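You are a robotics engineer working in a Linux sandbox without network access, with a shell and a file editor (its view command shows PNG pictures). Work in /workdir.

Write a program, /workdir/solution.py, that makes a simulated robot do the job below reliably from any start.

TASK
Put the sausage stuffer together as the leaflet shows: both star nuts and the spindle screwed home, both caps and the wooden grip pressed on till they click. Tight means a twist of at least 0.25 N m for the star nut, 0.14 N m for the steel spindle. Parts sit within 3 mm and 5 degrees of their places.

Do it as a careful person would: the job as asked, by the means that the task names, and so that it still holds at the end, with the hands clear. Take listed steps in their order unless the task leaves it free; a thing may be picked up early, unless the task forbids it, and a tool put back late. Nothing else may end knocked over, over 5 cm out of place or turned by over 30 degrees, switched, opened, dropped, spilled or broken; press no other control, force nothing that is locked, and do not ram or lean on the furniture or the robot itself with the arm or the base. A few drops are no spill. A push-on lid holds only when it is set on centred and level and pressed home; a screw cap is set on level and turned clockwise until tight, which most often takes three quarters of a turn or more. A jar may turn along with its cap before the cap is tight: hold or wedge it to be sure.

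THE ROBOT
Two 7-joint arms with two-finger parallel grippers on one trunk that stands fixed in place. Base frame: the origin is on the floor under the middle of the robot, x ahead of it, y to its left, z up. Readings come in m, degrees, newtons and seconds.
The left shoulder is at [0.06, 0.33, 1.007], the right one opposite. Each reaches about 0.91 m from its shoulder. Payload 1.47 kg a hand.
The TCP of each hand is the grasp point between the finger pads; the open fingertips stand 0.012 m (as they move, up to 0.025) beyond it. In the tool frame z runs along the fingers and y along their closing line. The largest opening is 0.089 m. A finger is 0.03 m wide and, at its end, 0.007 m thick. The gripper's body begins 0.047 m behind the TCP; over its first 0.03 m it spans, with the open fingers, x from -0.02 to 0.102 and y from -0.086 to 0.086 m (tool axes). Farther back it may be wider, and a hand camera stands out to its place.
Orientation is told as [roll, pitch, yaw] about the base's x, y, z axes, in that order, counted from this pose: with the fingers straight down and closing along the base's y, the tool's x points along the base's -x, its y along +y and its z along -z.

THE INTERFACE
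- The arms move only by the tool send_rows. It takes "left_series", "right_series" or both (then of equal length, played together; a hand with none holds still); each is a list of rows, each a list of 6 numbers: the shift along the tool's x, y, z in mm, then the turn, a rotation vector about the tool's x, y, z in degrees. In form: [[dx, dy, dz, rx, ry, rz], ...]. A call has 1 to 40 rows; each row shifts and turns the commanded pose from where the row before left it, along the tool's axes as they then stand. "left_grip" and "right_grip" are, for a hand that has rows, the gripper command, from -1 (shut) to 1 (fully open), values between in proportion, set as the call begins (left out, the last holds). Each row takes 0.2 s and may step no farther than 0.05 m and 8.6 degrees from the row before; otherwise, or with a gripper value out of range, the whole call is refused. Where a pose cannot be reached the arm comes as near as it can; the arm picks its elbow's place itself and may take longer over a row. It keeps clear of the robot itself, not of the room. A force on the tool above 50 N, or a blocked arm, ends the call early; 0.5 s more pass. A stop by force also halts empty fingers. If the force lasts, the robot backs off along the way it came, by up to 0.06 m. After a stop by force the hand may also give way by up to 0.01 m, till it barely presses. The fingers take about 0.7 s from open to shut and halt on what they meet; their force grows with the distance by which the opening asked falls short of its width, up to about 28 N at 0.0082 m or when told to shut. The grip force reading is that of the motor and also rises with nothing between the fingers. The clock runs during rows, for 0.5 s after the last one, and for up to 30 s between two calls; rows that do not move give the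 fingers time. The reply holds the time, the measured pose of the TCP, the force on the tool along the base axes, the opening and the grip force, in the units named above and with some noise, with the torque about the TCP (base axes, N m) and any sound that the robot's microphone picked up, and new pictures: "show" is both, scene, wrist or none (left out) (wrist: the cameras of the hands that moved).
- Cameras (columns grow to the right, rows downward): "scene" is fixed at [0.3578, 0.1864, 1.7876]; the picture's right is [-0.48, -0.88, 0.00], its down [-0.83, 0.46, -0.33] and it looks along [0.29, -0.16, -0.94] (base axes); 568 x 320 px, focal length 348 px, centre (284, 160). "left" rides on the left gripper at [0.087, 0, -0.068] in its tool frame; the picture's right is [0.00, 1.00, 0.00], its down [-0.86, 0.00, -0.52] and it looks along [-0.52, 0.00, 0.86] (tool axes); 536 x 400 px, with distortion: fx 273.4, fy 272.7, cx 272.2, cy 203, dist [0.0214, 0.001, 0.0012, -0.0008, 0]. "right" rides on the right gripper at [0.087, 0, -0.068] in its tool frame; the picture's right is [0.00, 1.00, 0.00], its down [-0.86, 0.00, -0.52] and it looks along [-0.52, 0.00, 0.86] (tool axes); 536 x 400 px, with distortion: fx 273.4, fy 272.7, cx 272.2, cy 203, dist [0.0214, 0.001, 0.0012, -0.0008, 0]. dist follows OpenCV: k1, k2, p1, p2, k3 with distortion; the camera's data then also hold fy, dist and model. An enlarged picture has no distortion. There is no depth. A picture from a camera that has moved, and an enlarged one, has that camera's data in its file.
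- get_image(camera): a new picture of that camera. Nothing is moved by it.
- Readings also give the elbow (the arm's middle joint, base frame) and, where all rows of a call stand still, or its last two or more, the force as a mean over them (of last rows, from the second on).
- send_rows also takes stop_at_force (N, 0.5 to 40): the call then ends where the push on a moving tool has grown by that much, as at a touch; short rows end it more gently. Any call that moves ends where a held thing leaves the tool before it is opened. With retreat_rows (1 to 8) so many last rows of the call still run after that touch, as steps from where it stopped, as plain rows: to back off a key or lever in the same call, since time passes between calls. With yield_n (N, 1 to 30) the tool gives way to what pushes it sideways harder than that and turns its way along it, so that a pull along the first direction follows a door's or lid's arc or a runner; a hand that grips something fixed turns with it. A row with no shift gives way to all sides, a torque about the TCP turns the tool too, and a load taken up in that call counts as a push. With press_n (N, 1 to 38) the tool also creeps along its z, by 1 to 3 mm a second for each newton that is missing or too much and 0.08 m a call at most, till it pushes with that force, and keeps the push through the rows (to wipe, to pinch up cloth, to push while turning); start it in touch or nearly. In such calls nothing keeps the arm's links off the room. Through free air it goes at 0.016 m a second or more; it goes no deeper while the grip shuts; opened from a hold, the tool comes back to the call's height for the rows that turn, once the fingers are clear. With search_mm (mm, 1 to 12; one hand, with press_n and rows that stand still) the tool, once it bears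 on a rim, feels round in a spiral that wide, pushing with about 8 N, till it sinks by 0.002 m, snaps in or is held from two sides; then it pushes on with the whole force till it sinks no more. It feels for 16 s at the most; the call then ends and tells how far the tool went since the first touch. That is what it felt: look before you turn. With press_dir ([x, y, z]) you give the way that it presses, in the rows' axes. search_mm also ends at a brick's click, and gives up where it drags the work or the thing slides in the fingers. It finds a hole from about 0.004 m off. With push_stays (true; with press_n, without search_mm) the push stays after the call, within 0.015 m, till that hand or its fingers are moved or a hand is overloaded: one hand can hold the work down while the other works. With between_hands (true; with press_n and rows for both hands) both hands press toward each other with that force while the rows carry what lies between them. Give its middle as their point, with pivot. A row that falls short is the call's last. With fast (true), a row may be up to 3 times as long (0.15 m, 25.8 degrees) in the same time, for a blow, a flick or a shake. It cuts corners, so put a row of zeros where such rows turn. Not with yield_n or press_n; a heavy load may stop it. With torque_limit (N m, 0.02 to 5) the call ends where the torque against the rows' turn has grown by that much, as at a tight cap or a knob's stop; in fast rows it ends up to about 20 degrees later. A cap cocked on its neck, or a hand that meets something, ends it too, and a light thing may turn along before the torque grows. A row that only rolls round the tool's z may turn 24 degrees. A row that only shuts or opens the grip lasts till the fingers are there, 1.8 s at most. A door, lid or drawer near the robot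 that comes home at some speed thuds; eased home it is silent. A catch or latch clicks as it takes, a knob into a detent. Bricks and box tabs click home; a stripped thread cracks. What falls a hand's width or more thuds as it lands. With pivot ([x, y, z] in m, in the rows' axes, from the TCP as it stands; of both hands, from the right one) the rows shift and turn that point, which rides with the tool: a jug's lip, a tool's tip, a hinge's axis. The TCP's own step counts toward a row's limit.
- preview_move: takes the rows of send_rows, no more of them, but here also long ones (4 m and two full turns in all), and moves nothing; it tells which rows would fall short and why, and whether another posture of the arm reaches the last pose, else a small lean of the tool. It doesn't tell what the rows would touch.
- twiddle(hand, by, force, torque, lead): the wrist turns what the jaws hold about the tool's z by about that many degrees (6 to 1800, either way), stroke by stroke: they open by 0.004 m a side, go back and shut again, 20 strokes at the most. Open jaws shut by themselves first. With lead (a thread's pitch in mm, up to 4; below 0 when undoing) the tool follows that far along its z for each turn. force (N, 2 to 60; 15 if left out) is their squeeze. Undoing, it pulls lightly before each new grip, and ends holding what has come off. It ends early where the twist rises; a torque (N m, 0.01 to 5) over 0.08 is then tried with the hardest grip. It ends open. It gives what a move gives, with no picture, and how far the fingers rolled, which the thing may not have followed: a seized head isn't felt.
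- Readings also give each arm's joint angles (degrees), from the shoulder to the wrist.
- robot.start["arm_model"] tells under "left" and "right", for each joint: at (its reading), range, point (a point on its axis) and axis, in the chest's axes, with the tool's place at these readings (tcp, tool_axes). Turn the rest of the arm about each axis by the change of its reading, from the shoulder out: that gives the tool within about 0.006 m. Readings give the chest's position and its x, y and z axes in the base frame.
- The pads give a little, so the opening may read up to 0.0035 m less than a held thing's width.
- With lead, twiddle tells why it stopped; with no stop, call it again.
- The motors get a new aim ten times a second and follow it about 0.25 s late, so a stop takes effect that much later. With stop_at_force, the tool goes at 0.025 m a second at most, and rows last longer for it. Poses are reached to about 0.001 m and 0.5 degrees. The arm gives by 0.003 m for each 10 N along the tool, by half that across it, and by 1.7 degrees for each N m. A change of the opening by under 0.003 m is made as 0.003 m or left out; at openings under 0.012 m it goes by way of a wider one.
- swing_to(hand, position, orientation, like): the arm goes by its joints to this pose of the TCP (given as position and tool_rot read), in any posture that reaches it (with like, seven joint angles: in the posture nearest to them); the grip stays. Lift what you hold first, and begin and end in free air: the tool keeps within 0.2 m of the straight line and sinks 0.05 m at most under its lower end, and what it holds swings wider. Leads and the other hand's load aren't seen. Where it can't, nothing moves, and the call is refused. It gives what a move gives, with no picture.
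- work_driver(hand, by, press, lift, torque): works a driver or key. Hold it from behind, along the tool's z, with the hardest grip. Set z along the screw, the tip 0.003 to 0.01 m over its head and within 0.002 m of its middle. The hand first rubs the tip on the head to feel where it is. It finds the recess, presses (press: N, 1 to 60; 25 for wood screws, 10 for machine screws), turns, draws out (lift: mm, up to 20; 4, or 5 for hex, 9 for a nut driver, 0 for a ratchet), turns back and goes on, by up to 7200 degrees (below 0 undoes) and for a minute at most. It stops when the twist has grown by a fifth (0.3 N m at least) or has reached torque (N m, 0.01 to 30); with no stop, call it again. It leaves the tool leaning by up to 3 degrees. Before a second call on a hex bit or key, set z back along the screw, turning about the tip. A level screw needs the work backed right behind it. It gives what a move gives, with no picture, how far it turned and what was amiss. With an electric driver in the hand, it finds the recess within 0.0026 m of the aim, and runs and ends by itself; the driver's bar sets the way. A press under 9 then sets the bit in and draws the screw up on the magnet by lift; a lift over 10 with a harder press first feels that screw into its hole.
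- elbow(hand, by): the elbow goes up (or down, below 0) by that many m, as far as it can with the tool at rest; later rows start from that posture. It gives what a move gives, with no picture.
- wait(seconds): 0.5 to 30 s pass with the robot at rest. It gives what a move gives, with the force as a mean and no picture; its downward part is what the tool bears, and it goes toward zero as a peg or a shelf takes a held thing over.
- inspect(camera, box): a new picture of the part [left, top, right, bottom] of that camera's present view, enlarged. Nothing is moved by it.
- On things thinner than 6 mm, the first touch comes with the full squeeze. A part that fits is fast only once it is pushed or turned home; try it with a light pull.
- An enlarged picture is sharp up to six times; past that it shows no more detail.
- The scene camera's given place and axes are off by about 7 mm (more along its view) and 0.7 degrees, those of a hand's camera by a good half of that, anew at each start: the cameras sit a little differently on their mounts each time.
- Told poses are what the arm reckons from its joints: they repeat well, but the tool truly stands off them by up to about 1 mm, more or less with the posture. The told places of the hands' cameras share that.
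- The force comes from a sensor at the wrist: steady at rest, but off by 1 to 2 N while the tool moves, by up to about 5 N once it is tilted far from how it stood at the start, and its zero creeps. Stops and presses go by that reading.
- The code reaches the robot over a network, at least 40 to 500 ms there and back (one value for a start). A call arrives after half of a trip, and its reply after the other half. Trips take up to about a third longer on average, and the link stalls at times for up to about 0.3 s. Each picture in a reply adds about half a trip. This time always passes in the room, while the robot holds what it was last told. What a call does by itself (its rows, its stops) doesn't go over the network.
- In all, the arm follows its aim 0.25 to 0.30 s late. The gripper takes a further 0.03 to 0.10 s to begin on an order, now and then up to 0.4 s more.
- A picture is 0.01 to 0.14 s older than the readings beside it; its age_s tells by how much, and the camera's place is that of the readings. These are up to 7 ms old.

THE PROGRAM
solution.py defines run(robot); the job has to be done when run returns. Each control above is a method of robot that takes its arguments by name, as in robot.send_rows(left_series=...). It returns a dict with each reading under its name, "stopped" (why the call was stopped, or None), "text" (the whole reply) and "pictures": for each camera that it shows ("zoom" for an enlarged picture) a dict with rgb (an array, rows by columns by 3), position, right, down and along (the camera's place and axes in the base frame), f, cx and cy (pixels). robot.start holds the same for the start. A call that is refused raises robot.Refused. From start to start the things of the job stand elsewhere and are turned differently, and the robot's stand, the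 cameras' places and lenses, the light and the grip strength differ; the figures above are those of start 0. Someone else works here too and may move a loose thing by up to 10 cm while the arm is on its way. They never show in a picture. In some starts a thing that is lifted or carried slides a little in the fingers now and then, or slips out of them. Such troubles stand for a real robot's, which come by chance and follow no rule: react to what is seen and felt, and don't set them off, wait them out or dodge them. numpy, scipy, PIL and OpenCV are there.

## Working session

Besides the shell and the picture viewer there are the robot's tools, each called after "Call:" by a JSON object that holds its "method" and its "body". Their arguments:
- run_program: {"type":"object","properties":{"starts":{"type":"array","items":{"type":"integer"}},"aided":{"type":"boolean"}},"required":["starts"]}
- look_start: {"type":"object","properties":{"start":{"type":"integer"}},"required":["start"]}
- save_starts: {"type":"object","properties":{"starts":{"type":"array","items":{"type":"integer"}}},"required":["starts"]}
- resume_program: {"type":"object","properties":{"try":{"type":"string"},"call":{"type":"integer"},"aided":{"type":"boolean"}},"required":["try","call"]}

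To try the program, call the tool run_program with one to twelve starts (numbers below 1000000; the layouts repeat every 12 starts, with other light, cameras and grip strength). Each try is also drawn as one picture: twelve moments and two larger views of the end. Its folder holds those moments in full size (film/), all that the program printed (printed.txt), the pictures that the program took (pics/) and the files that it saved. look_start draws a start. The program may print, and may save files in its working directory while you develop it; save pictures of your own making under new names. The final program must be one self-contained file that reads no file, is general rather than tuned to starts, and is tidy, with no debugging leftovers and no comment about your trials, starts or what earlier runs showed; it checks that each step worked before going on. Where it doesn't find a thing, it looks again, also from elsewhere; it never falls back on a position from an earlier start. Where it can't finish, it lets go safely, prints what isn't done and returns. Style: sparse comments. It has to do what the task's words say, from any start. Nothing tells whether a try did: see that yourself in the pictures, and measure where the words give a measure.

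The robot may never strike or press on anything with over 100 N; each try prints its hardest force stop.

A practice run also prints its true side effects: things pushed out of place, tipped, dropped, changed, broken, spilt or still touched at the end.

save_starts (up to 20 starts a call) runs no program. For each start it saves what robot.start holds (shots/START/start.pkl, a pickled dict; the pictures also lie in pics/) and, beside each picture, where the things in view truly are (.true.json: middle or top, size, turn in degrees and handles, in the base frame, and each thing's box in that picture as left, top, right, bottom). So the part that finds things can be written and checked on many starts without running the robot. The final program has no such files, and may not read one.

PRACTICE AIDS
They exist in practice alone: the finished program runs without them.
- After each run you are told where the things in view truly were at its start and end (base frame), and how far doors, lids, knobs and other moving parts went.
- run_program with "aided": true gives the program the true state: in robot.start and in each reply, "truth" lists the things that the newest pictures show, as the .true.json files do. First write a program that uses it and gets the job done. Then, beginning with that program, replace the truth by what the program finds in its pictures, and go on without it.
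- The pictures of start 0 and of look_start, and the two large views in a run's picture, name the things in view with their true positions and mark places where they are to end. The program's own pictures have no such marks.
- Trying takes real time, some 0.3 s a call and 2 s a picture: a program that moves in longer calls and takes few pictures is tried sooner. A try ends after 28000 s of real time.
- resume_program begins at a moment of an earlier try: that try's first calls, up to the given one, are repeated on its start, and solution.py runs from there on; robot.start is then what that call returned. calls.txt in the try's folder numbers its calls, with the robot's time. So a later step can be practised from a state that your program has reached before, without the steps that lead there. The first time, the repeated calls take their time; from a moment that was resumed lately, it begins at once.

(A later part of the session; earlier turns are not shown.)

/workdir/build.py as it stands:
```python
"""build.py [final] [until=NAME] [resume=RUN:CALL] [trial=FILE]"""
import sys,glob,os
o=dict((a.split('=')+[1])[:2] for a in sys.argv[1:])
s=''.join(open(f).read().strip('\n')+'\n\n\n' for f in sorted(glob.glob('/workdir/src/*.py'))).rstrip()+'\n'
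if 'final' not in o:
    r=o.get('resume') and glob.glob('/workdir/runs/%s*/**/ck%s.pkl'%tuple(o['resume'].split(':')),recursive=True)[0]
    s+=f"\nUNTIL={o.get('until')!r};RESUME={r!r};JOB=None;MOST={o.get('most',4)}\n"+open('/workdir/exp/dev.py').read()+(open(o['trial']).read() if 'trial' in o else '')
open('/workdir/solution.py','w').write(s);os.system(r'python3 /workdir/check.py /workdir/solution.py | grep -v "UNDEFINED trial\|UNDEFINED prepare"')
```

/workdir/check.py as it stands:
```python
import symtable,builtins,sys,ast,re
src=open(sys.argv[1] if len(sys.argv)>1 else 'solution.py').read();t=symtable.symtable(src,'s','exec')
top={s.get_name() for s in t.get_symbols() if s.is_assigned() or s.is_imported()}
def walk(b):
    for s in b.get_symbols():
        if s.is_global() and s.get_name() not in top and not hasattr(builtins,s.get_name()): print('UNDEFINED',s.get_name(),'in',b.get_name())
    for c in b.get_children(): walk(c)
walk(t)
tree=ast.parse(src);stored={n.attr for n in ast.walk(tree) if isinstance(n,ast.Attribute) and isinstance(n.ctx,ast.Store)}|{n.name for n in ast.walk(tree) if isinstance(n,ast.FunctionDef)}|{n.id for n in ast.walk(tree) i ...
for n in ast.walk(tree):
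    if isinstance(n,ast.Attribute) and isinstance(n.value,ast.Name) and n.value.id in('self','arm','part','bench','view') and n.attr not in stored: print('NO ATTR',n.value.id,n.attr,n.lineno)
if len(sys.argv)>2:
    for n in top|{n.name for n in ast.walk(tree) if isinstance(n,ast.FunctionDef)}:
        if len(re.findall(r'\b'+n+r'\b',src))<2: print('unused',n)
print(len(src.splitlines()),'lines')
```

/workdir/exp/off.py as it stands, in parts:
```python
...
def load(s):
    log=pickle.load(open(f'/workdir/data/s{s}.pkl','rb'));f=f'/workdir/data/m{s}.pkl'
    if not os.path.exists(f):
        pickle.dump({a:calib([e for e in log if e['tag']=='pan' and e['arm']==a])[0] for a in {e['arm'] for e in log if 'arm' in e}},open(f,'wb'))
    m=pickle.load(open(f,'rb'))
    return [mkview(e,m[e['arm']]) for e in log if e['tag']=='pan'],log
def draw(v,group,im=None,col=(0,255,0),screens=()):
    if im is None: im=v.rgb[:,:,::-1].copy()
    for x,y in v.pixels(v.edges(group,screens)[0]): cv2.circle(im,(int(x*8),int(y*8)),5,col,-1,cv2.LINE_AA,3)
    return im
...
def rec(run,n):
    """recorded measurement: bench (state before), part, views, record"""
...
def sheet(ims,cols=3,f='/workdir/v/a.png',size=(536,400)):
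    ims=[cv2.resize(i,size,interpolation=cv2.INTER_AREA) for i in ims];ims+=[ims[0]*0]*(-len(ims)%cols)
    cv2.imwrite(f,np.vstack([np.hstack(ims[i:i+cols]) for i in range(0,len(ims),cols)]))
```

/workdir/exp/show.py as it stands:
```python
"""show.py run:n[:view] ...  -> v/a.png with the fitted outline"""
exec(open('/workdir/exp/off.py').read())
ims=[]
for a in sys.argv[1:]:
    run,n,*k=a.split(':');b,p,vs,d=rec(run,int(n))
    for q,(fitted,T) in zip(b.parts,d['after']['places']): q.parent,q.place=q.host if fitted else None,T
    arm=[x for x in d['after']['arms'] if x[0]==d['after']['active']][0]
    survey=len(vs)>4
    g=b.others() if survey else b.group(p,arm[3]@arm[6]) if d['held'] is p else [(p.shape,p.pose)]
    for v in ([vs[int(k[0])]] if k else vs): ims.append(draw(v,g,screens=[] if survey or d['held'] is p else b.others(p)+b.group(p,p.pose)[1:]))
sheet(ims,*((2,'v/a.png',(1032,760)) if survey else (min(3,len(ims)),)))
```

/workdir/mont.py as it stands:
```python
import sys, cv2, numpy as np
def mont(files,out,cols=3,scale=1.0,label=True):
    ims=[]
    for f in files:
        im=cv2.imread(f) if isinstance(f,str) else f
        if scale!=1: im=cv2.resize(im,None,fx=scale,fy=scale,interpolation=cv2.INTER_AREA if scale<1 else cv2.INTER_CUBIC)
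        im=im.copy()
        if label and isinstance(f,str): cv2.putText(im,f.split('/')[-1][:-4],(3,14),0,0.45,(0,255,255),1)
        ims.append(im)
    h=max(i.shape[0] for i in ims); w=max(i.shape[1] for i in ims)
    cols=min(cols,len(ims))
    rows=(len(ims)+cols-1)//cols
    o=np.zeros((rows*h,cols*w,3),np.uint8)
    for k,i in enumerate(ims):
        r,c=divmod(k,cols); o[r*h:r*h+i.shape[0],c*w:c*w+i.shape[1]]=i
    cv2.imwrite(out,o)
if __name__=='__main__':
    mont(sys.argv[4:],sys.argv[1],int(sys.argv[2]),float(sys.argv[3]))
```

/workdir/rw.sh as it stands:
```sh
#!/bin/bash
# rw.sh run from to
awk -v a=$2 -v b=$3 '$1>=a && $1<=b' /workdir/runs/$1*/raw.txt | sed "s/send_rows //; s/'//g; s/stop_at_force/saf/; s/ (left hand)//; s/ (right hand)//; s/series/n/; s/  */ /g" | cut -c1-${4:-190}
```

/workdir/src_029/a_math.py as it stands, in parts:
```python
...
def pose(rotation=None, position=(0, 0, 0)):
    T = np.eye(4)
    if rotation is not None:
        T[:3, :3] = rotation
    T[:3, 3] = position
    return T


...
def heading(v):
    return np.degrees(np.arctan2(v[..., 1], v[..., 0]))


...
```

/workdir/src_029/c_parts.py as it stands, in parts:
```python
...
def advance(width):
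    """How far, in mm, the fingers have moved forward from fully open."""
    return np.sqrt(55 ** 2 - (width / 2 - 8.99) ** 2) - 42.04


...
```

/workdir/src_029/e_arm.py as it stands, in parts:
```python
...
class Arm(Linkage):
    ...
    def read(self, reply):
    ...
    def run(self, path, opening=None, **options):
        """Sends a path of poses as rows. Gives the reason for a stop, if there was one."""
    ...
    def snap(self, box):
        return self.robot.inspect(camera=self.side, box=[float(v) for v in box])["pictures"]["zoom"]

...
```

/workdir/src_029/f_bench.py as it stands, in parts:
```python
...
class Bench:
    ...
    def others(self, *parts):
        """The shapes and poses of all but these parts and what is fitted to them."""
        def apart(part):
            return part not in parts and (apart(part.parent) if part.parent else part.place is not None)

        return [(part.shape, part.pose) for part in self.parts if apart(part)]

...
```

View /workdir/v/a.png

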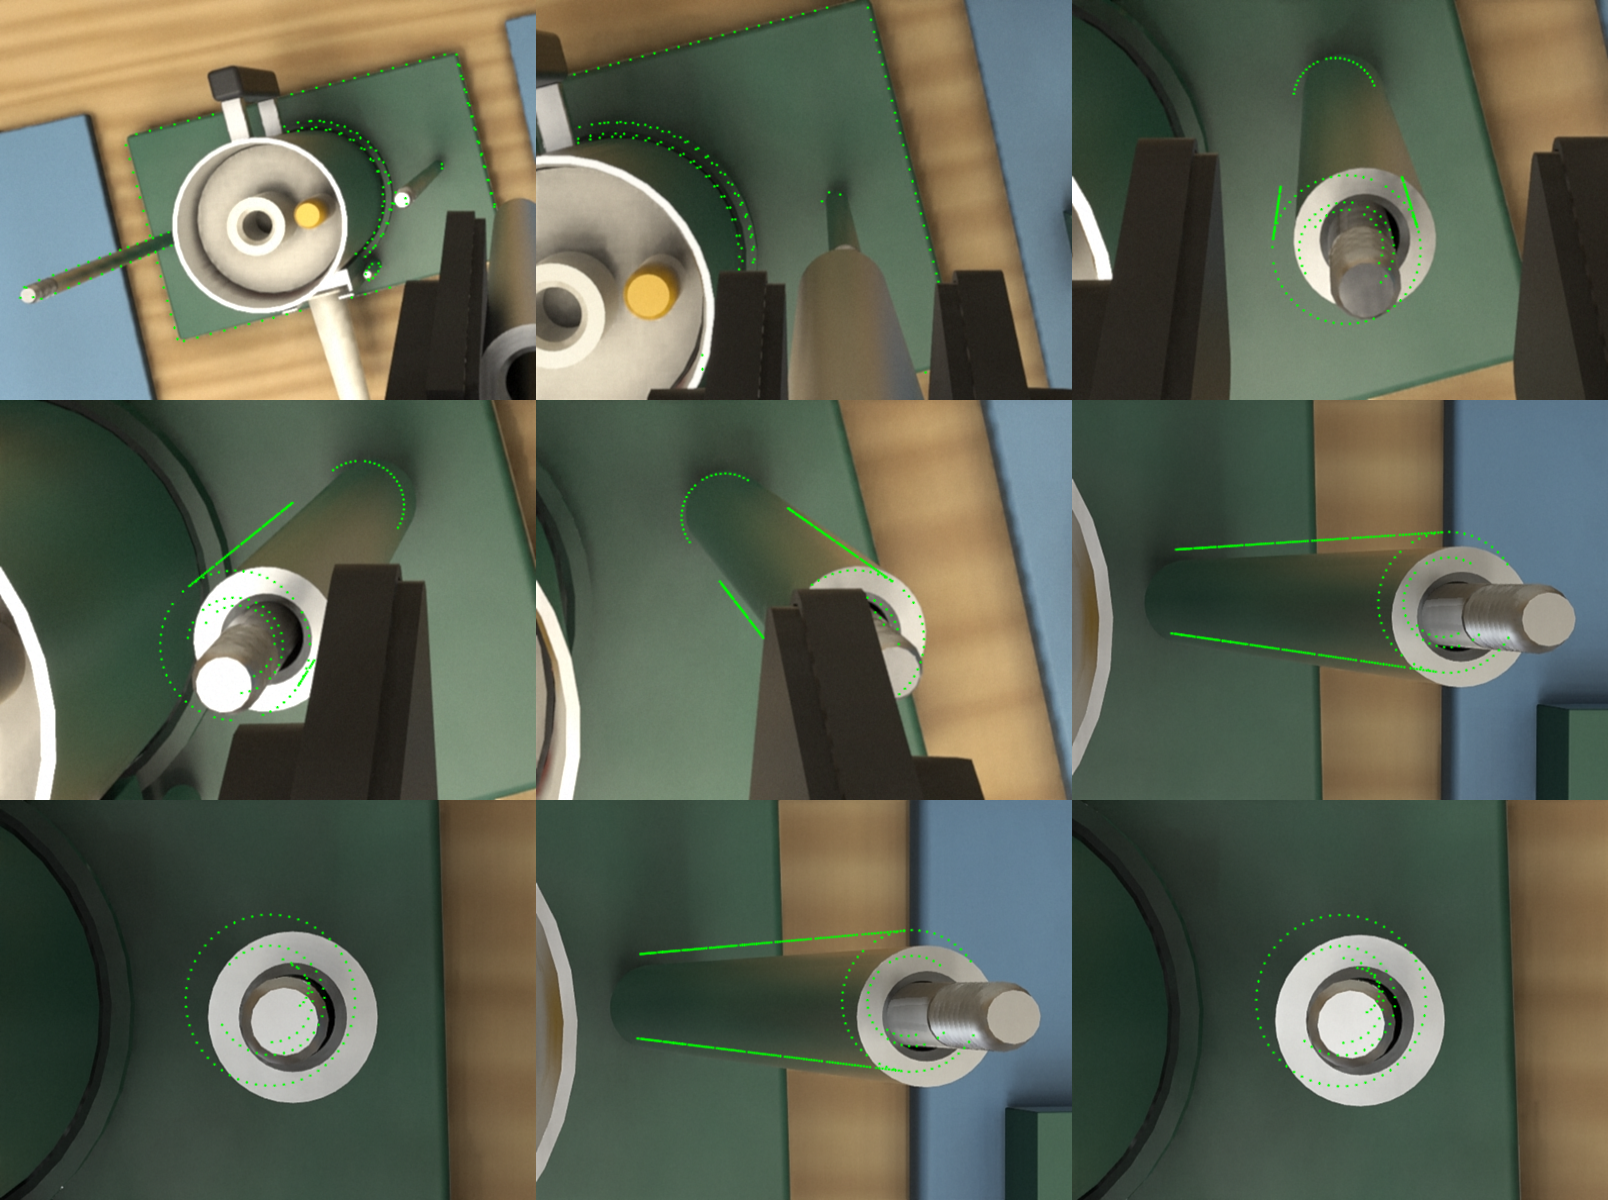

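```bash
cd /workdir && export OMP_NUM_THREADS=1 OPENBLAS_NUM_THREADS=1 && for r in 029_start164 029_start166; do sed -n '/fit canister/,/fit nozzle/p' runs/$r/out.txt | grep -v '^le' | cut -c1-170; ./rw.sh $r 58 72 170; done; ls runs/029_start166/pics | head -80 | tr '\n' ' '
```

```text
== ck 44 fit canister [162s]
  see canister r2 0.43 0.43 [-0.6  0.2 -0. ] err [-1.7 -0.7 -0. ] tilt 0.0/0 yaw -90.2/-90
 pick canister left cost 0.0 tilt 0 call 50
  see canister r3 0.46 0.46 [0.1 0.  0. ] err [-1.8 -1.1 -0. ] tilt 0.0/0 yaw -90.4/-90
  hold r4 0.50 w84.8 [ 0.7 -0.  -0.2] [-0.1 -0.3 -0.4] err [-1.3 -1.   0. ] tilt 0.4/0 yaw -89.7/-90
 SHORT 65 (0.010265113574564578, 0.1274379712249931) [-13.2  53.3  -7.1  51.5   5.6  75.1  36.4] clock: 153.2

 swing left 66 1 True
 SHORT 68 (0.006950187785012436, 0.39190222644000877) [-16.3  52.4  -0.   52.9  -0.5  74.1  39.1] clock: 166.8
TROUBLE the left arm found no way travel:1419 < approach:1488 < offer:1661 < fit:1802
== ck 68 trouble [222s]
  hold r5 0.23 w84.5 [0. 0. 0.] [ 0. -0.  0.] err [-9.1  8.8 16. ] tilt 0.2/13 yaw -89.9/-88
 set_down 69 6 
 let_go 68 7 
mount right [-3.8 -2.3 -7.5] [3.6 2.  4.1] 0.92
mount left [2.5 1.3 1.9] [-5.4 -0.3  5.9] 0.90
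survey r6 missing [] off [('canister', 'err [-6.5  4.5 -0. ] tilt 0.0/0 yaw -90.0/-88'), ('spindle', 'err [ 4.2  4.3 -0.2] tilt 82.6/82 yaw 9.2/48')]
== ck 113 fit canister [301s]
  see canister r7 0.46 0.46 [ 5. -5.  0.] err [-1.5 -0.1  0. ] tilt 0.0/0 yaw -88.0/-88
 pick canister left cost 0.0 tilt 0 call 119
  see canister r8 0.43 0.43 [0.1 0.  0. ] err [-2.2 -0.9  0. ] tilt 0.0/0 yaw -88.1/-88
  hold r9 0.50 w84.5 [0.1 0.1 0.4] [-0.1 -0.1  0.1] err [-2.  -0.9 -0.5] tilt 0.3/0 yaw -88.2/-88
  hold r10 0.52 w84.5 [ 0.3 -0.2 -0.4] [-0.1 -0.4 -1.2] err [-1.8 -1.4 -0.2] tilt 0.3/0 yaw -88.6/-89
  hold r11 0.49 w84.5 [ 0.1  0.2 -0.1] [-0.2  0.1  0.2] err [-2.1 -0.9  0.1] tilt 0.4/0 yaw -88.3/-88
  see base r12 0.68 0.52 [-0.4  0.2 -0. ] err [-0.8 -0.2 -0.6] tilt 0.0/0 yaw -87.8/-88
== ck 144 insert canister [352s]
 lower calls 144 1 off [ 0.2 -0.2  0.4]
 over canister r13 views 1 sup 0.47 dz -0.0 err [-1.9 -0.9 -0. ] tilt 0.0/0 yaw -87.4/-88
== ck 149 fit nozzle [359s]
58 {n: 1} t135 [684.1 404.7 843.4] F [-0.1 0. -0.7] Mz 0.0 w 88.8 g 0.0 
59 {n: 15, saf: 8} t139 [684.2 404.5 800.2] F [ 0. 0. -0.1] Mz -0.01 w 88.8 g 0.1 
60 {n: 1, grip: -1.0} t141 [684.1 404.2 800.7] F [-2.2 -0.7 0.9] Mz 0.02 w 84.8 g 24.9 
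61 wait {seconds: 0.5} t142 [684.2 404.2 800.7] F [-1.2 -0.4 1.3] Mz -0.04 w 84.8 g 25.0 
62 {n: 6, saf: 14} t144 [684.8 404.5 825.8] F [ 0.2 0.1 -6.4] Mz 0.0 w 84.8 g 25.0 
63 wait {seconds: 0.5} t145 [684.7 404.6 825.4] F [ 0.2 -0.1 -6.5] Mz 0.0 w 84.8 g 24.4 
65 {n: 30} t153 [725.1 129.8 882.4] F [ 3.1 -10. -5.1] Mz 0.16 w 85.3 g 24.8 
66 {n: 16} t157 [ 591. 177.5 1184.5] F [-0.3 0.5 -6.2] Mz -0.01 w 84.5 g 24.0 
67 swing_to {hand: left, position: [0.59, 0.18, 1.18], orientation: [-0.1, 0.32, 124.69], like: [16.89, 26.0, -1.87, 45.34, 1.0, 108.35, -39.78]} t159 [ 592. 178.3 1184.5
68 {n: 35} t167 [725.2 133.1 882. ] F [ 2.3 -6.8 -4.9] Mz 0.14 w 84.5 g 24.7 
69 {n: 1} t168 [725.4 133.2 882. ] F [ 2.8 -7.1 -4.8] Mz 0.12 w 84.5 g 24.9 
70 {n: 25} t174 [684. 335.4 832.4] F [ 0.6 0.4 -6. ] Mz -0.01 w 84.5 g 24.2 
71 wait {seconds: 0.5} t175 [683.8 335.4 832.3] F [ 0.6 0.2 -6.6] Mz 0.0 w 84.5 g 24.4 
== ck 44 fit canister [148s]
  see canister r2 0.45 0.45 [0.5 0.5 0.1] err [-0.6 -0.4  0. ] tilt 0.0/0 yaw -91.5/-91
 pick canister left cost 0.0 tilt 0 call 50
  see canister r3 0.41 0.41 [0.2 0.  0. ] err [-0.9 -1.1  0. ] tilt 0.0/0 yaw -91.7/-91
  hold r4 0.45 w84.4 [ 0.1  0.1 -0. ] [ 0.  -0.6 -0.1] err [-1.4 -1.3  0.1] tilt 0.6/0 yaw -91.5/-91
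 SHORT 65 (0.007734033157507252, 0.7280041637915855) [-13.   52.4  -8.3  53.5   6.1  73.8  34.2] clock: 130.7
 swing left 66 1 True
 SHORT 68 (0.008262769580375334, 0.3430034630522281) [-20.3  52.8   6.1  52.1  -5.2  75.1  38.2] clock: 143.5
TROUBLE the left arm found no way travel:1419 < approach:1488 < offer:1661 < fit:1802
== ck 68 trouble [203s]
  hold r5 0.21 w84.4 [0. 0. 0.] [ 0. -0. -0.] err [-4.1  1.8 16. ] tilt 0.2/29 yaw -89.6/-92
 set_down 69 6 
 let_go 68 7 
mount right [-2.4 -1.9  0.7] [ 6.1 -2.1  4.9] 0.91
mount left [-1.2  0.1 -8.9] [ 0.7  1.2 -6.6] 0.87
survey r6 missing [] off []
== ck 113 fit canister [279s]
  see canister r7 0.43 0.43 [ 0.3 -0.1  0. ] err [-0.9 -0.3  0.1] tilt 0.0/0 yaw -103.4/-103
 pick canister left cost 0.0 tilt 0 call 119
  see canister r8 0.39 0.38 [0.2 0.  0. ] err [-0.8 -0.3  0.1] tilt 0.0/0 yaw -103.6/-103
  hold r9 0.50 w84.4 [ 0.3  0.  -0.3] [-0.  -0.4  0.3] err [-1.3 -0.2  0.4] tilt 0.4/0 yaw -103.6/-104
  hold r10 0.49 w84.4 [ 0.1 -0.1  0.3] [-0.   0.1 -0.5] err [-1.2  0.5  0.8] tilt 0.1/0 yaw -88.1/-88
  hold r11 0.50 w84.4 [-0. -0. -0.] [0.2 0.1 0. ] err [-1.8  0.5  0.5] tilt 0.4/0 yaw -87.1/-87
  see base r12 0.68 0.56 [ 0.  -0.2 -0. ] err [-1.4 -0.3 -1. ] tilt 0.1/0 yaw -87.2/-87
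== ck 144 insert canister [327s]
 lower calls 144 1 off [ 0.2 -0.2  1.2]
 over canister r13 views 1 sup 0.38 dz 1.0 err [-2.2 -0.2 -0.5] tilt 0.1/0 yaw -87.5/-88
== ck 149 fit nozzle [333s]
58 {n: 1} t115 [675.7 401.2 843.9] F [ 0. -0.4 0.9] Mz 0.01 w 88.8 g 0.0 
59 {n: 15, saf: 8} t119 [674.8 401.2 800.1] F [ 0. -0.3 0.3] Mz 0.01 w 88.8 g 0.1 
60 {n: 1, grip: -1.0} t121 [675.4 401. 800.6] F [-1.5 -0.9 1.4] Mz -0.01 w 84.4 g 27.4 
61 wait {seconds: 0.5} t122 [675.4 401. 800.6] F [-1.6 -1. 0.7] Mz 0.02 w 84.4 g 27.8 
62 {n: 6, saf: 14} t124 [674.9 401.2 825.6] F [-0.2 -0.2 -5.8] Mz 0.0 w 84.4 g 28.2 
63 wait {seconds: 0.5} t124 [675.1 401.2 825.6] F [-0.2 -0.1 -5.8] Mz 0.01 w 84.4 g 28.0 
65 {n: 25} t131 [721.1 122.8 880.4] F [ 3.6 -9.4 -5.9] Mz 0.06 w 84.8 g 28.0 
66 {n: 16} t134 [ 589.5 170.6 1182.3] F [ 0.2 -0.1 -6.5] Mz 0.01 w 84.4 g 27.0 
67 swing_to {hand: left, position: [0.59, 0.17, 1.18], orientation: [0.07, 0.52, 126.61], like: [22.59, 25.8, -10.88, 46.07, 5.37, 108.11, -38.91]} t136 [ 588.8 170.4 118
68 {n: 35} t144 [721. 122.6 883.3] F [ 3.2 -8.7 -2.9] Mz 0.14 w 84.4 g 27.8 
69 {n: 1} t144 [721.3 123. 882.7] F [ 3. -8.9 -3.6] Mz 0.14 w 84.4 g 27.6 
70 {n: 26} t150 [636.2 394.8 832.8] F [ 0.2 0.1 -5.8] Mz 0.0 w 84.4 g 26.8 
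71 wait {seconds: 0.5} t152 [636.2 395. 832.5] F [ 0.1 0.1 -5.5] Mz 0.01 w 84.4 g 27.8 
000_left.json 000_left.png 000_right.json 000_right.png 000_scene.json 000_scene.png 009_scene.json 009_scene.png 013_zoom.json 013_zoom.png 014_zoom.json 014_zoom.png 015_zoom.json 015_zoom.png 016_zoom.json 016_zoom.png 020_zoom.json 020_zoom.png 021_zoom.json 021_zoom.png 022_zoom.json 022_zoom.png 023_zoom.json 023_zoom.png 027_zoom.json 027_zoom.png 028_zoom.json 028_zoom.png 029_zoom.json 029_zoom.png 030_zoom.json 030_zoom.png 036_zoom.json 036_zoom.png 037_zoom.json 037_zoom.png 038_zoom.json 038_zoom.png 039_zoom.json 039_zoom.png 043_zoom.json 043_zoom.png 044_zoom.json 044_zoom.png 045_zoom.json 045_zoom.png 046_zoom.json 046_zoom.png 049_zoom.json 049_zoom.png 050_zoom.json 050_zoom.png 051_zoom.json 051_zoom.png 052_zoom.json 052_zoom.png 057_zoom.json 057_zoom.png 060_zoom.json 060_zoom.png 065_zoom.json 065_zoom.png 069_zoom.json 069_zoom.png 077_zoom.json 077_zoom.png 088_zoom.json 088_zoom.png 096_zoom.json 096_zoom.png 097_zoom.json 097_zoom.png 098_zoom.json 098_zoom.png 099_zoom.json 099_zoom.png 1004_zoom.json 1004_zoom.png 1007_zoom.json 1007_zoom.png 
```

```bash
cd /workdir && export OMP_NUM_THREADS=1 OPENBLAS_NUM_THREADS=1 && cat > /tmp/a.py <<'E'
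exec(open('/workdir/exp/off.py').read())
P=pickle.load(open('runs/029_start166/paths.pkl','rb'))
b,p,vs,d=rec('029_start166',5);H=d['hold'];print(H,b.parts[0].pose[:3,3],[ (u['name'],u['centre'],u['yaw'],u['tilt']) for u in d['truth'] if 'cani' in u['name'] or 'base' in u['name']])
for i,(side,q,T,path,q2,T2) in enumerate(P[:30]):
    if len(path)==25 and abs(T2[0,3]-.7211)<1e-3:
        for S in path[8:]: print((S[:3,3]*1e3).round(0),round(heading(S[:3,0])),((S@H)[:3,3]*1e3).round(0),round(heading((S@H)[:3,0])))
ims=[draw(vs[0],b.others(p))]
for f in sorted(glob.glob('runs/029_start166/pics/0[789]*_zoom.png'))[:2]: ims.append(cv2.imread(f))
sheet(ims)
E
python3 /tmp/a.py
```

```text
[[ 0.82  0.57  0.01 -0.  ]
 [ 0.57 -0.82  0.    0.  ]
 [ 0.01  0.   -1.    0.07]
 [ 0.    0.    0.    1.  ]] [0.69 0.1  0.72] [('stuffer base', [0.689, 0.104, 0.805], -87.0, 0), ('filled canister', [0.651, 0.393, 0.794], -92.0, 29), ('canister board', [0.65, 0.403, 0.728], -91.0, 0)]
[704. 296. 892.] -55 [704. 296. 820.] -90
[708. 283. 913.] -54 [708. 283. 840.] -89
[712. 270. 933.] -54 [711. 270. 861.] -89
[715. 257. 954.] -54 [715. 256. 881.] -89
[719. 244. 974.] -54 [719. 243. 902.] -89
[722. 230. 993.] -53 [722. 230. 921.] -88
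[718. 217. 993.] -53 [718. 216. 921.] -88
[715. 203. 993.] -53 [715. 203. 921.] -88
[715. 189. 993.] -53 [715. 189. 921.] -88
[711. 176. 993.] -53 [711. 176. 921.] -88
[707. 163. 993.] -53 [707. 163. 921.] -88
[703. 150. 993.] -53 [703. 150. 921.] -88
[707. 146. 971.] -53 [707. 146. 898.] -88
[711. 142. 948.] -53 [711. 142. 876.] -88
[715. 138. 926.] -53 [715. 138. 853.] -88
[719. 134. 903.] -53 [719. 134. 831.] -88
[722. 130. 881.] -53 [722. 130. 809.] -88
```

View /workdir/v/a.png

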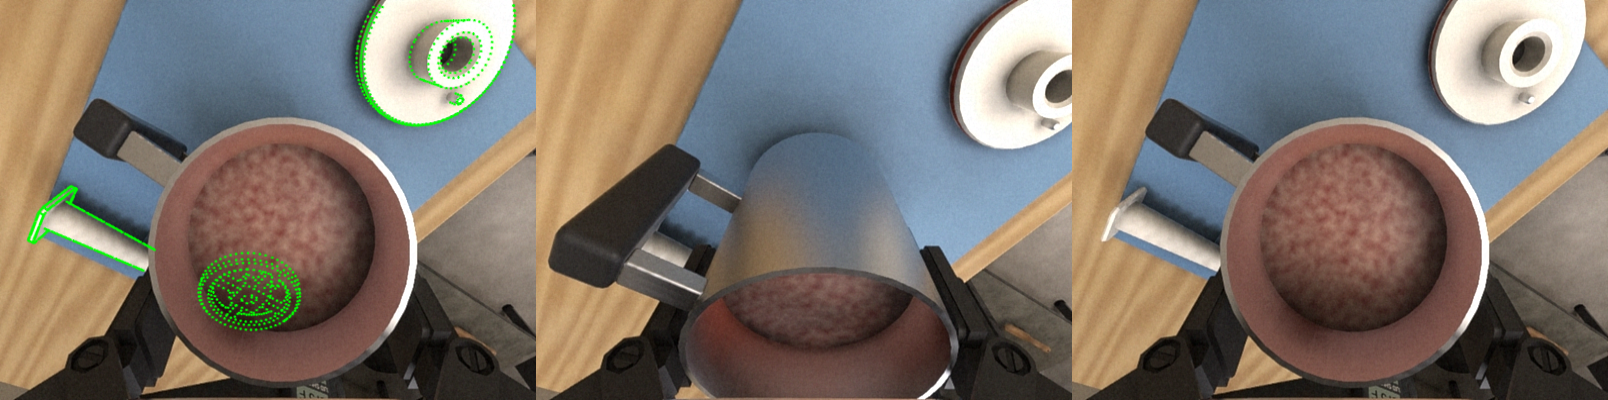

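```bash
cd /workdir && cat > /tmp/tr.py <<'E'
def trial(j, insert):
    a = j.arms[1]; j.active = a
    path = next(p for side, q, T, p, q2, T2 in pickle.load(open('/workdir/runs/029_start166/paths.pkl', 'rb')) if len(p) == 25 and abs(T2[0, 3] - .7211) < 1e-3)
    a.aim = T0 = a.tool
    for k in (6, 9, 11, 13, 14, 15, 17, 20, 22, 25):
        a.run(list(path[:k])); a.snap([0, 0, 536, 400])
        u = [u for u in j.robot.truth if 'filled' in u['name']][0]
        P(k, path[k - 1][:3, 3] * 1e3, (a.tool - path[k - 1])[:3, 3] * 1e3, a.force, u['centre'], u['tilt'], np.degrees(a.q))
        if u['tilt'] > 5: break
        a.run(list(path[:k][::-1]) + [T0])
E
python3 build.py resume=029_start166:44 trial=/tmp/tr.py; sed -n 60,70p runs/029_start166/calls.txt | cut -c1-150
```

```text
1984 lines
60 120.6 s send_rows
61 121.7 s wait
62 123.5 s send_rows
63 124.5 s wait
64 124.6 s inspect
65 130.7 s send_rows
66 134.5 s send_rows
67 135.7 s swing_to
68 143.5 s send_rows
69 144.3 s send_rows
70 150.5 s send_rows
```

Call:
{"method": "resume_program", "body": {"try": "029_start166", "call": 64, "aided": true}}

```text
start 166: the program ran to its end; ended at 186 s after 26 calls; force stops 0; side effects: stuffer can is still touched; picture: runs/030_start166/film.png
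truly, at the start (base frame, m): stuffer base middle [0.687, 0.103, 0.805], turned -88.0 degrees; filled canister middle [0.687, 0.402, 0.778], turned -91.0 degrees; white nozzle middle [0.713, 0.506, 0.745], turned -91.0 degrees; white piston middle [0.617, 0.282, 0.746], turned 159.0 degrees; green crossbar middle [0.655, -0.145, 0.744], turned -90.0 degrees; spacer tube middle [0.73, -0.105, 0.793], turned -90.0 degrees; spacer tube middle [0.73, -0.175, 0.793], turned -90.0 degrees; black handwheel middle [0.593, 0.504, 0.741], turned -91.0 degrees; star nut middle [0.585, -0.12, 0.738], turned 168.0 degrees; star nut middle [0.709, -0.048, 0.738], turned -176.0 degrees; yellow vent cap middle [0.692, -0.242, 0.741], turned 149.0 degrees; steel spindle middle [0.555, -0.294, 0.738], turned 117.0 degrees; red wheel cap middle [0.547, -0.049, 0.737], turned -32.0 degrees; wooden grip middle [0.761, -0.26, 0.748], turned 133.0 degrees; press parts board middle [0.66, -0.185, 0.739], turned -90.0 degrees
truly, at the end (base frame, m): stuffer base middle [0.687, 0.103, 0.805], turned -88.0 degrees; filled canister middle [0.722, 0.142, 0.929], turned -88.0 degrees; white nozzle middle [0.713, 0.506, 0.745], turned -91.0 degrees; white piston middle [0.617, 0.282, 0.746], turned 159.0 degrees; green crossbar middle [0.655, -0.145, 0.744], turned -90.0 degrees; spacer tube middle [0.73, -0.105, 0.793], turned -90.0 degrees; spacer tube middle [0.73, -0.175, 0.793], turned -90.0 degrees; black handwheel middle [0.593, 0.504, 0.741], turned -91.0 degrees; star nut middle [0.585, -0.12, 0.738], turned 168.0 degrees; star nut middle [0.709, -0.048, 0.738], turned -176.0 degrees; yellow vent cap middle [0.692, -0.242, 0.741], turned 149.0 degrees; steel spindle middle [0.555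, -0.294, 0.738], turned 117.0 degrees; red wheel cap middle [0.547, -0.049, 0.737], turned -32.0 degrees; wooden grip middle [0.761, -0.26, 0.748], turned 133.0 degrees; leaflet middle [1.007, 0.025, 0.853], turned -107.0 degrees; canister board middle [0.65, 0.403, 0.728], turned -91.0 degrees
```

```bash
cd /workdir && cat runs/030*/out.txt
```

```text
6 [693.4 335.5 846.2] [-0.5 -0.8 -1.5] [ 0.2 -0.1 -6.7] [0.705, 0.337, 0.823] 0 [ 5.3 38.9 -6.5 82.5  4.8 59.  53.5]
9 [704.3 296.1 892.5] [-0.1 -0.2 -0.3] [ 0.3  0.3 -5.8] [0.716, 0.297, 0.87] 0 [ 2.  38.6 -7.3 75.   4.9 66.5 49.5]
11 [711.5 269.8 933.3] [-0.3 -0.9 -0.7] [ 0.   0.  -5.6] [0.723, 0.27, 0.91] 0 [-0.3 39.7 -7.9 66.6  4.9 73.9 46.9]
13 [718.8 243.5 974. ] [-0.3 -0.4  0. ] [ 0.1  0.1 -5.8] [0.731, 0.244, 0.951] 0 [-3.2 43.3 -8.1 53.8  5.4 83.2 44.1]
14 [722.4 230.4 993. ] [-0.  -0.5 -0.8] [ 0.1  0.  -6. ] [0.735, 0.231, 0.969] 0 [-4.9 46.6 -8.3 45.3  5.8 88.2 42.8]
15 [718.5 216.8 993. ] [-0.3 -0.5 -0.2] [-0.1 -0.1 -5.9] [0.73, 0.218, 0.97] 1 [-6.3 45.1 -7.2 47.6  4.7 87.  42. ]
17 [714.6 189.2 993. ] [-1.  -0.1 -0.6] [ 0.4  0.1 -5.9] [0.726, 0.19, 0.97] 0 [-8.6 45.6 -7.7 46.8  5.4 87.4 39.3]
20 [703.1 150.  993. ] [-0.3 -0.3 -1.5] [ 0.3  0.1 -5.8] [0.715, 0.151, 0.964] 0 [-11.7  45.1  -8.4  47.9   5.8  87.   35.7]
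 SHORT 69 (0.00989019350152997, 1.0103598812106542) [-12.   46.6  -8.8  51.2   6.2  81.3  35.1] clock: 186.1
left_position: [0.7116, 0.138, 0.9571]
left_tool_rot: [-0.5, 1.1, 126.0]
left_force: [3.7, -4.9, 5.7]
left_torque: [0.16, 0.05, -0.02]
left_gripper_width: 0.0844
left_grasp_force: 27.2
le
22 [710.8 142.2 948.2] [ 0.8 -4.2  8.9] [ 3.7 -4.9  5.7] [0.722, 0.142, 0.929] 12 [-12.   46.6  -8.8  51.2   6.2  81.3  35.1]
```

```bash
cd /workdir && ./rw.sh 029_start166 555 562 170; sed -n '/fit nozzle/,/fit vent/p' runs/029_start167/out.txt | grep -v '^mount' | cut -c1-170; grep -h "hold.* w3[0-9]\.\|hold.* w4[0-9]\." runs/02[789]*/out.txt | grep -v "w30\|w31" | awk '{print $4}' | sort | uniq -c | tr '\n' ' '
```

```text
555 wait {seconds: 0.5} t1077 [707.6 -50.8 821.4] F [ 0. -0.5 0.7] Mz 0.0 w 48.0 g 0.0 
557 {n: 1} t1078 [708.5 -49.5 812.2] F [ 0.2 0. -0.1] Mz 0.02 w 48.0 g 0.1 
558 {n: 19, saf: 8} t1083 [708.4 -49.7 758.1] F [ 0.2 -0.3 0.4] Mz 0.02 w 48.0 g 0.1 
559 {n: 1, grip: -1.0} t1084 [708.4 -49.6 758.3] F [ 0.1 -0.3 0.3] Mz 0.02 w 0.0 g 23.3 
560 wait {seconds: 0.5} t1085 [708.4 -49.6 758.3] F [ 0.2 -0.1 0.4] Mz 0.02 w 0.0 g 22.7 
561 {n: 1, grip: 0.08} t1086 [708.4 -49.7 758.3] F [ 0. -0.3 0.4] Mz 0.01 w 48.0 g 0.1 
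562 {n: 6} t1088 [707.7 -50. 812.3] F [-0.2 -0.2 0.5] Mz 0.01 w 48.0 g 0.0 
== ck 78 fit nozzle [198s]
  see nozzle r9 0.63 0.58 [-1.2  0.5 -0.1] err [-0.5  0.6 -0.7] tilt 96.0/6 yaw -63.5/-158
 pick nozzle left cost 3.1 tilt 21 call 84
 swing left 86 1 True
  see nozzle r10 0.61 0.61 [ 0.5 -0.1  0. ] err [-0.9  0.3 -0.7] tilt 96.0/6 yaw -63.5/-158
  hold r11 0.62 w19.9 [-0.1 -0.   0.7] [-0.1  0.1  0. ] err [-0.7  0.9 -1.3] tilt 96.0/6 yaw -63.1/-158
TROUBLE the nozzle slipped out of the fingers read:797 < run:824 < move:837 < glide:840 < travel:1416 < approach:1488 < offer:1661 < fit:1802
== ck 101 trouble [228s]
 let_go 101 2 
survey r12 missing [] off [('spindle', 'err [ 4.1  0.3 -0.2] tilt 82.3/82 yaw -54.9/16')]
== ck 140 fit nozzle [279s]
  see nozzle r13 0.53 0.53 [-1.1  0.2  0.2] err [-0.6  0.4 -0.7] tilt 96.1/6 yaw -68.1/-158
 pick nozzle left cost 0.7 tilt 6 call 146
  see nozzle r14 0.61 0.61 [ 0.4 -0.2  0. ] err [-1.4  0.7 -0.7] tilt 96.1/6 yaw -68.1/-158
  hold r15 0.65 w20.7 [ 0.1 -0.1  0.2] [ 0.1  1.6 -0.5] err [-1.3  0.2 -0.1] tilt 94.7/6 yaw -68.4/-158
  hold r16 0.62 w20.7 [-0.1 -0.   0.1] [ 0.  -0.   0.2] err [ 0.3  0.8 -1.3] tilt 90.2/1 yaw -175.6/63
  hold r17 0.60 w20.7 [-0.1  0.  -0. ] [-0.   0.3 -0.2] err [-0.4  0.2 -1.2] tilt 89.9/1 yaw -69.2/63
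  see canister r18 0.48 0.48 [ 0.7  0.3 -0. ] err [ 0.9 -1.3 -0.5] tilt 0.0/0 yaw 62.4/62
== ck 171 insert nozzle [332s]
 lower calls 171 3 off [-0.2  1.1 -1.8]
 over nozzle r19 views 1 sup 0.63 dz -1.4 err [ 0.1 -0.1  0.5] tilt 90.0/2 yaw 63.1/62
== ck 178 fit vent cap [343s]
      2 w32.0       2 w34.0      11 w38.3      24 w38.4       5 w39.6       2 w39.9      22 w40.0       8 w40.1       4 w40.2 
```

```bash
cd /workdir && for d in runs/029*; do echo $d $(grep -A6 "== ck .* insert" $d/out.txt | grep "insert\|lower" | awk '/insert/{n=$5} /lower/{printf "%s:%s ", n, $4}'); done; grep -h " over" runs/029*/out.txt | sed 's/ r[0-9]* / /; s/err.*//' | sort | awk '{k=$2; a[k]=a[k]" "$(NF-4)"/"$(NF-2)"/"$NF} END{for(k in a) print k, a[k]}'
```

```text
runs/029_start159 canister:1 nozzle:7 vent:1 piston:1 tube:2 tube:2 crossbar:1 star:1 star:1 spindle:1 handwheel:1 red:22
runs/029_start162 canister:1 nozzle:1 vent:1 piston:1 tube:7 tube:3 crossbar:1 star:1 star:1 spindle:1 handwheel:1 red:1 wooden:1
runs/029_start164 canister:1 nozzle:1 vent:1 piston:1 tube:4
runs/029_start165 canister:1 nozzle:18 vent:1 piston:1 tube:4 tube:3 crossbar:1 star:1 star:1 spindle:1 handwheel:4 red:1 wooden:1
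runs/029_start166 canister:1 nozzle:22 vent:1 piston:1 tube:3 tube:3 crossbar:1 star:1 star:1 spindle:1 handwheel:1 red:1 wooden:1
runs/029_start167 canister:1 nozzle:3 vent:1 piston:1 tube:3 tube:2 crossbar:4 star:1 star:1 spindle:3 handwheel:1 red:1 wooden:1
star  2/0.53/-1.6 2/0.53/0.3 2/0.58/-1.1 2/0.59/0.0 2/0.59/0.1 2/0.60/-1.0 2/0.61/-0.1 2/0.61/-0.5 2/0.62/-0.6 2/0.68/-0.4
crossbar  1/0.53/0.0 1/0.61/-0.0 1/0.65/-0.3 1/0.67/0.2 1/0.68/-1.1
spindle  2/0.43/0.2 2/0.44/0.5 2/0.48/-0.2 2/0.51/-0.0 2/0.55/0.9
wooden  1/0.42/-0.6 1/0.52/0.5 1/0.53/0.7 1/0.60/1.2
canister  1/0.38/1.0 1/0.39/-0.0 1/0.41/0.2 1/0.45/0.3 1/0.46/0.9 1/0.47/-0.0
red  1/0.53/0.2 1/0.56/0.4 1/0.56/0.7 1/0.57/0.9
piston  1/0.51/-0.9 1/0.57/0.5 1/0.60/-0.8 1/0.61/-0.2 1/0.62/0.2 1/0.66/-0.1
handwheel  1/0.47/-0.3 1/0.60/0.9 1/0.62/0.6 1/0.63/0.5 1/0.63/0.9
tube  1/0.38/3.2 1/0.51/1.3 1/0.55/-0.5 1/0.57/-0.0 1/0.61/-0.9 1/0.63/0.5 1/0.64/0.1 1/0.68/-1.5 1/0.73/0.1 1/0.76/1.7 3/0.10/-0.3
vent  1/0.53/0.7 1/0.60/-1.3 1/0.61/0.1 1/0.64/-0.5 1/0.64/-1.7 1/0.66/-2.4
nozzle  1/0.27/-1.9 1/0.62/-1.2 1/0.63/-1.4 1/0.68/-1.3 2/0.38/-2.1 2/0.52/-2.5
```

```bash
cd /workdir && grep -B6 -A3 "brought to bear" runs/029_start167/out.txt | grep -v '^mount' | cut -c1-170; export OMP_NUM_THREADS=1 OPENBLAS_NUM_THREADS=1; cat > /tmp/a.py <<'E'
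exec(open('/workdir/exp/off.py').read())
b,p,vs,d=rec('029_start166',71);print(p.pose, [(u['name'],u['centre']) for u in d['truth'] if 'nut' in u['name'] or 'tube' in u['name']])
print(advance(48),advance(40),advance(0))
E
python3 /tmp/a.py; python3 exp/show.py 029_start166:71 029_start166:18 029_start165:11
```

```text
== ck 597 fit spindle [1126s]
  see spindle r76 0.31 0.30 [4.7 3.  0.2] err [ 1.1 -0.4 -0.2] tilt 82.5/82 yaw -118.8/-119
 pick spindle left cost 7.7 tilt 8 call 603
  see spindle r77 0.49 0.49 [ 0.7  0.2 -0. ] err [-0.5  0.2 -0.2] tilt 82.4/82 yaw -118.2/-119
  hold r78 0.38 w30.8 [ 0.1 -0.1  0.6] [-0.   1.3 -0.4] err [-0.4  0.1 -0.4] tilt 83.7/82 yaw -122.4/-122
  hold r79 0.55 w30.8 [ 3.2 -0.1  2.3] [-0.  -6.   0.2] err [-0.7  1.1 -0.9] tilt 6.0/3 yaw 137.2/135
TROUBLE the left camera could not be brought to bear look:894 < approach:1491 < offer:1661 < fit:1802
== ck 622 trouble [1198s]
  hold r80 0.47 w30.8 [-0.2 -0.   0.1] [-0.1  0.4 -0.1] err [-0.4 -0.3 -2.7] tilt 82.8/85 yaw -119.3/-133
 SHORT 627 (0.03409941937979568, 0.2501045571537358) [ -15.3   78.4   15.9   22.8  -18.6   77.6 -128.5] clock: 1176.4
--
 swing left 668 1 True
  see spindle r82 0.35 0.34 [-4.8 -1.9 -0.1] err [ 0.4 -0.3 -0.2] tilt 82.4/82 yaw -9.8/-135
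 pick spindle left cost 6.9 tilt 8 call 675
  see spindle r83 0.48 0.48 [ 0.6  0.1 -0. ] err [-0.9  0.3 -0.2] tilt 82.3/82 yaw -9.5/-135
  hold r84 0.43 w31.5 [ 0.3 -0.1  1.4] [ 0.  -0.4 -0.4] err [ 0.2  0.6 -1.3] tilt 81.9/82 yaw -10.8/-135
  hold r85 0.45 w31.5 [0.3 0.3 1.5] [-0.1 -2.1  0.8] err [ 1.3  0.  -1.4] tilt 2.2/2 yaw 152.2/120
TROUBLE the left camera could not be brought to bear look:894 < approach:1491 < offer:1661 < fit:1802
== ck 694 trouble [1295s]
  hold r86 0.43 w31.5 [0.  0.1 0.2] [ 0.2 -1.1  0.4] err [-0.5 -0.4 -0.9] tilt 80.8/82 yaw 146.3/73
 set_down 695 6 
--
== ck 737 fit spindle [1352s]
  see spindle r88 0.40 0.30 [-2.8 -2.8  0.2] err [ 0.  -0.  -0.1] tilt 82.4/82 yaw -144.6/-146
 pick spindle left cost 4.9 tilt 7 call 744
  see spindle r89 0.42 0.42 [0.7 1.1 0. ] err [ 0.1 -1.3 -0.1] tilt 82.4/82 yaw -145.0/-146
  hold r90 0.42 w31.5 [-0.3 -0.4  0.7] [ 0.1  0.  -0.8] err [-0.7 -0.7 -0.5] tilt 82.6/82 yaw -143.8/-146
  hold r91 0.50 w31.5 [0.2 0.  0.7] [-0.  -1.9  0.1] err [-0.   0.2 -1.1] tilt 2.0/1 yaw -28.0/-28
TROUBLE the left camera could not be brought to bear look:894 < approach:1491 < offer:1661 < fit:1802
== ck 762 trouble [1403s]
  hold r92 0.45 w31.5 [0.1 0.  0. ] [-0.  -0.5  0.2] err [ 0.1 -1.  -1.6] tilt 81.7/84 yaw -146.5/-143
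 set_down 763 7 
[[ 0.83 -0.56  0.    0.71]
 [ 0.56  0.83 -0.   -0.05]
 [ 0.    0.    1.    0.73]
 [ 0.    0.    0.    1.  ]] [('spacer tube', [0.693, 0.024, 0.801]), ('spacer tube', [0.685, 0.185, 0.801]), ('star nut', [0.684, 0.184, 0.89]), ('star nut', [0.709, -0.048, 0.738]), ('star nut', [0.685, 0.184, 0.931]), ('star nut', [0.698, 0.141, 0.954]), ('star nut', [0.585, -0.12, 0.763]), ('star nut', [0.586, -0.119, 0.738]), ('spacer tube', [0.685, 0.184, 0.88]), ('spacer tube', [0.685, 0.182, 0.959]), ('spacer tube', [0.685, 0.183, 0.987]), ('spacer tube', [0.68, 0.274, 1.075]), ('spacer tube', [0.729, 0.19, 1.009]), ('spacer tube', [0.763, -0.035, 0.869]), ('spacer tube', [0.73, -0.175, 0.818]), ('spacer tube', [0.73, -0.175, 0.793]), ('spacer tube', [0.692, 0.025, 0.88]), ('spacer tube', [0.692, 0.026, 0.959]), ('spacer tube', [0.692, 0.025, 0.986]), ('spacer tube', [0.731, 0.003, 1.009]), ('spacer tube', [0.73, -0.105, 0.818]), ('spacer tube', [0.73, -0.105, 0.793])]
10.872190466847997 11.846732133244082 12.220297640171495
```

```bash
cd /workdir && for r in 029_start165 029_start166; do sed -n '/fit nozzle/,/fit vent/p' runs/$r/out.txt | cut -c1-170; done; ./rw.sh 029_start166 180 204 120
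```

```text
== ck 80 fit nozzle [230s]
  see nozzle r9 0.78 0.78 [ 1.2  0.1 -0.1] err [-0.2  1.2 -0.5] tilt 90.0/0 yaw 87.8/-88
 pick nozzle left cost 0.3 tilt 0 call 86
  see nozzle r10 0.60 0.60 [ 0.1 -0.  -0.1] err [-0.2  0.6 -0.6] tilt 89.9/0 yaw 136.6/-88
  hold r11 0.63 w20.8 [-0.  -0.1  0.4] [-0.2 -1.   0.2] err [-0.6  0.2 -0.4] tilt 88.7/0 yaw -162.4/-88
  hold r12 0.62 w20.8 [-0.4  0.   0.5] [ 0.4 -0.   0.2] err [-0.8  0.9 -1.3] tilt 89.9/1 yaw 100.4/-89
  hold r13 0.65 w20.8 [-0.1  0.1  0.1] [ 0.2 -0.3 -0.2] err [-1.4  0.7 -1.9] tilt 89.8/1 yaw 130.1/-89
  see canister r14 0.40 0.33 [0.2 0.  0. ] err [-0.9  0.3 -0.4] tilt 0.1/0 yaw -89.6/-90
== ck 111 insert nozzle [276s]
  hold r15 0.69 w20.8 [-0.2 -0.1 -0.4] [-0.   0.8 -0.2] err [-0.9  0.5 -1.3] tilt 90.7/1 yaw 13.5/-90
 lower calls 111 18 off [ 0.3 -1.2 -1.1]
 over nozzle r16 views 1 sup 0.27 dz -1.9 err [-1.6  2.   0.7] tilt 89.9/2 yaw 156.6/-89
== ck 133 fit vent cap [306s]
== ck 149 fit nozzle [333s]
  see nozzle r14 0.73 0.73 [ 0.5 -0.  -0.1] err [-0.3 -0.1 -0.6] tilt 90.0/0 yaw -89.9/-91
 pick nozzle left cost 1.0 tilt 0 call 155
  see nozzle r15 0.69 0.69 [ 0.   0.1 -0.1] err [-0.2 -0.4 -0.6] tilt 89.9/0 yaw -109.0/-91
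  hold r16 0.65 w20.8 [-0.5  0.   0.4] [ 0.2 -0.6  0.1] err [-0.3 -0.5 -1.2] tilt 89.3/0 yaw -166.3/-91
  hold r17 0.62 w20.8 [-0.7  0.1  0.8] [ 0.2 -0.3 -0.1] err [-2.2 -0.5 -1.6] tilt 89.4/0 yaw -174.2/-88
  hold r18 0.64 w20.8 [-0.2 -0.   0.2] [ 0.2 -0.1  0.1] err [-2.3 -0.5 -2. ] tilt 89.9/1 yaw -139.5/-86
  see canister r19 0.43 0.34 [ 0.1  0.  -0. ] err [-2.1  0.1 -0.5] tilt 0.1/0 yaw -85.7/-88
== ck 180 insert nozzle [374s]
  hold r20 0.78 w20.8 [-0.1 -0.  -0.3] [-0.   0.7 -0.1] err [-1.9 -0.8 -2.1] tilt 90.5/1 yaw 1.0/-86
 lower calls 180 22 off [-0.5  0.6 -1.5]
 over nozzle r21 views 2 sup 0.38 dz -2.1 err [-1.3 -0.1  0.6] tilt 89.9/2 yaw -148.5/-87
== ck 209 fit vent cap [408s]
180 {n: 17, saf: 8} t323 [608.7 98. 823.8] F [ 0.5 -0.2 0.3] Mz 0.01 w 20.8 g 27.6 
181 {n: 24, saf: 4, yield_n: 2} t325 [608.6 97.7 814. ] F [-0.4 0.2 0.5] Mz 0.01 w 20.8 g 27.9 row 7: TOUCH 
182 {n: 1} t326 [608.8 97.5 814.2] F [-0.2 0.3 0.3] Mz 0.01 w 20.8 g 27.7 
183 {n: 19, saf: 4, yield_n: 2} t326 [608.9 97.6 814.2] F [-0.1 0.4 0.5] Mz 0.01 w 20.8 g 28.1 row 2: TOUCH 
184 {n: 19, saf: 4, yield_n: 2} t328 [608.7 97.6 814.1] F [-0.3 0.3 0.6] Mz 0.01 w 20.8 g 27.6 row 2: TOUCH 
185 wait {seconds: 0.5} t329 [608.8 97.5 814.1] F [-0.6 0.1 0.4] Mz 0.0 w 20.8 g 28.1 
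187 {n: 1} t330 [610.4 97. 816.8] F [ 0.3 0.1 -0.1] Mz 0.0 w 20.8 g 27.8 
188 {n: 21, saf: 4, yield_n: 2} t331 [610.4 97.4 815.2] F [0.1 0.5 0.6] Mz 0.01 w 20.8 g 27.9 row 3: TOUCH 
189 {n: 1} t332 [608.1 97.1 817.9] F [ 0.2 0.2 -0.2] Mz 0.0 w 20.8 g 28.0 
190 {n: 21, saf: 4, yield_n: 2} t333 [608. 96.7 811.9] F [0.1 0. 1.1] Mz -0.06 w 20.8 g 27.9 row 6: TOUCH 
191 {n: 1} t334 [609.3 97.7 814.9] F [0.1 0.2 0.2] Mz 0.02 w 20.8 g 27.9 
192 {n: 20, saf: 4, yield_n: 2} t335 [609.1 97.7 814.5] F [0.3 0.3 0.1] Mz 0.0 w 20.8 g 28.0 row 3: TOUCH 
193 {n: 1} t336 [610. 98.7 817.7] F [0.4 0.1 0. ] Mz 0.01 w 20.8 g 28.1 
194 {n: 21, saf: 4, yield_n: 2} t337 [610.1 98.4 815. ] F [-0.4 0.1 0.3] Mz 0.0 w 20.8 g 27.5 row 3: TOUCH 
195 {n: 1} t338 [608.1 96. 818.4] F [0.4 0.1 0.1] Mz 0.01 w 20.8 g 28.3 
196 {n: 21, saf: 4, yield_n: 2} t340 [608.1 95.2 810.3] F [0.8 0.1 0.7] Mz -0.07 w 20.8 g 27.8 row 7: TOUCH 
197 {n: 1} t341 [608.5 96.4 810.5] F [0.3 0.2 0.2] Mz 0.01 w 20.8 g 28.1 
198 {n: 18, saf: 4, yield_n: 2} t342 [608.8 97.9 807.9] F [0.9 0.8 0. ] Mz 0.03 w 20.8 g 27.8 row 4: TOUCH 
199 {n: 1} t343 [608.6 97.8 807.9] F [0.4 0.5 0.3] Mz 0.01 w 20.8 g 27.5 
200 {n: 16, saf: 4, yield_n: 2} t345 [608.6 98.1 795.3] F [ 1.7 -0.1 -0.5] Mz -0.06 w 20.8 g 28.0 row 9: TOUCH 
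201 {n: 1} t346 [608.3 98.1 796. ] F [ 0. -0.3 0.1] Mz 0.0 w 20.8 g 27.6 
202 {n: 10, saf: 4, yield_n: 2} t349 [608.7 98.1 778.1] F [0.5 0.2 0.9] Mz -0.02 w 20.8 g 27.9 row 10: TOUCH 
203 {n: 1, grip: -0.32} t350 [608.6 98.2 778. ] F [0.4 0.2 0.3] Mz 0.01 w 30.0 g 0.1 
204 {n: 5} t351 [609.2 98.3 821.1] F [0.5 0.3 0.1] Mz 0.0 w 30.0 g 0.0 
```

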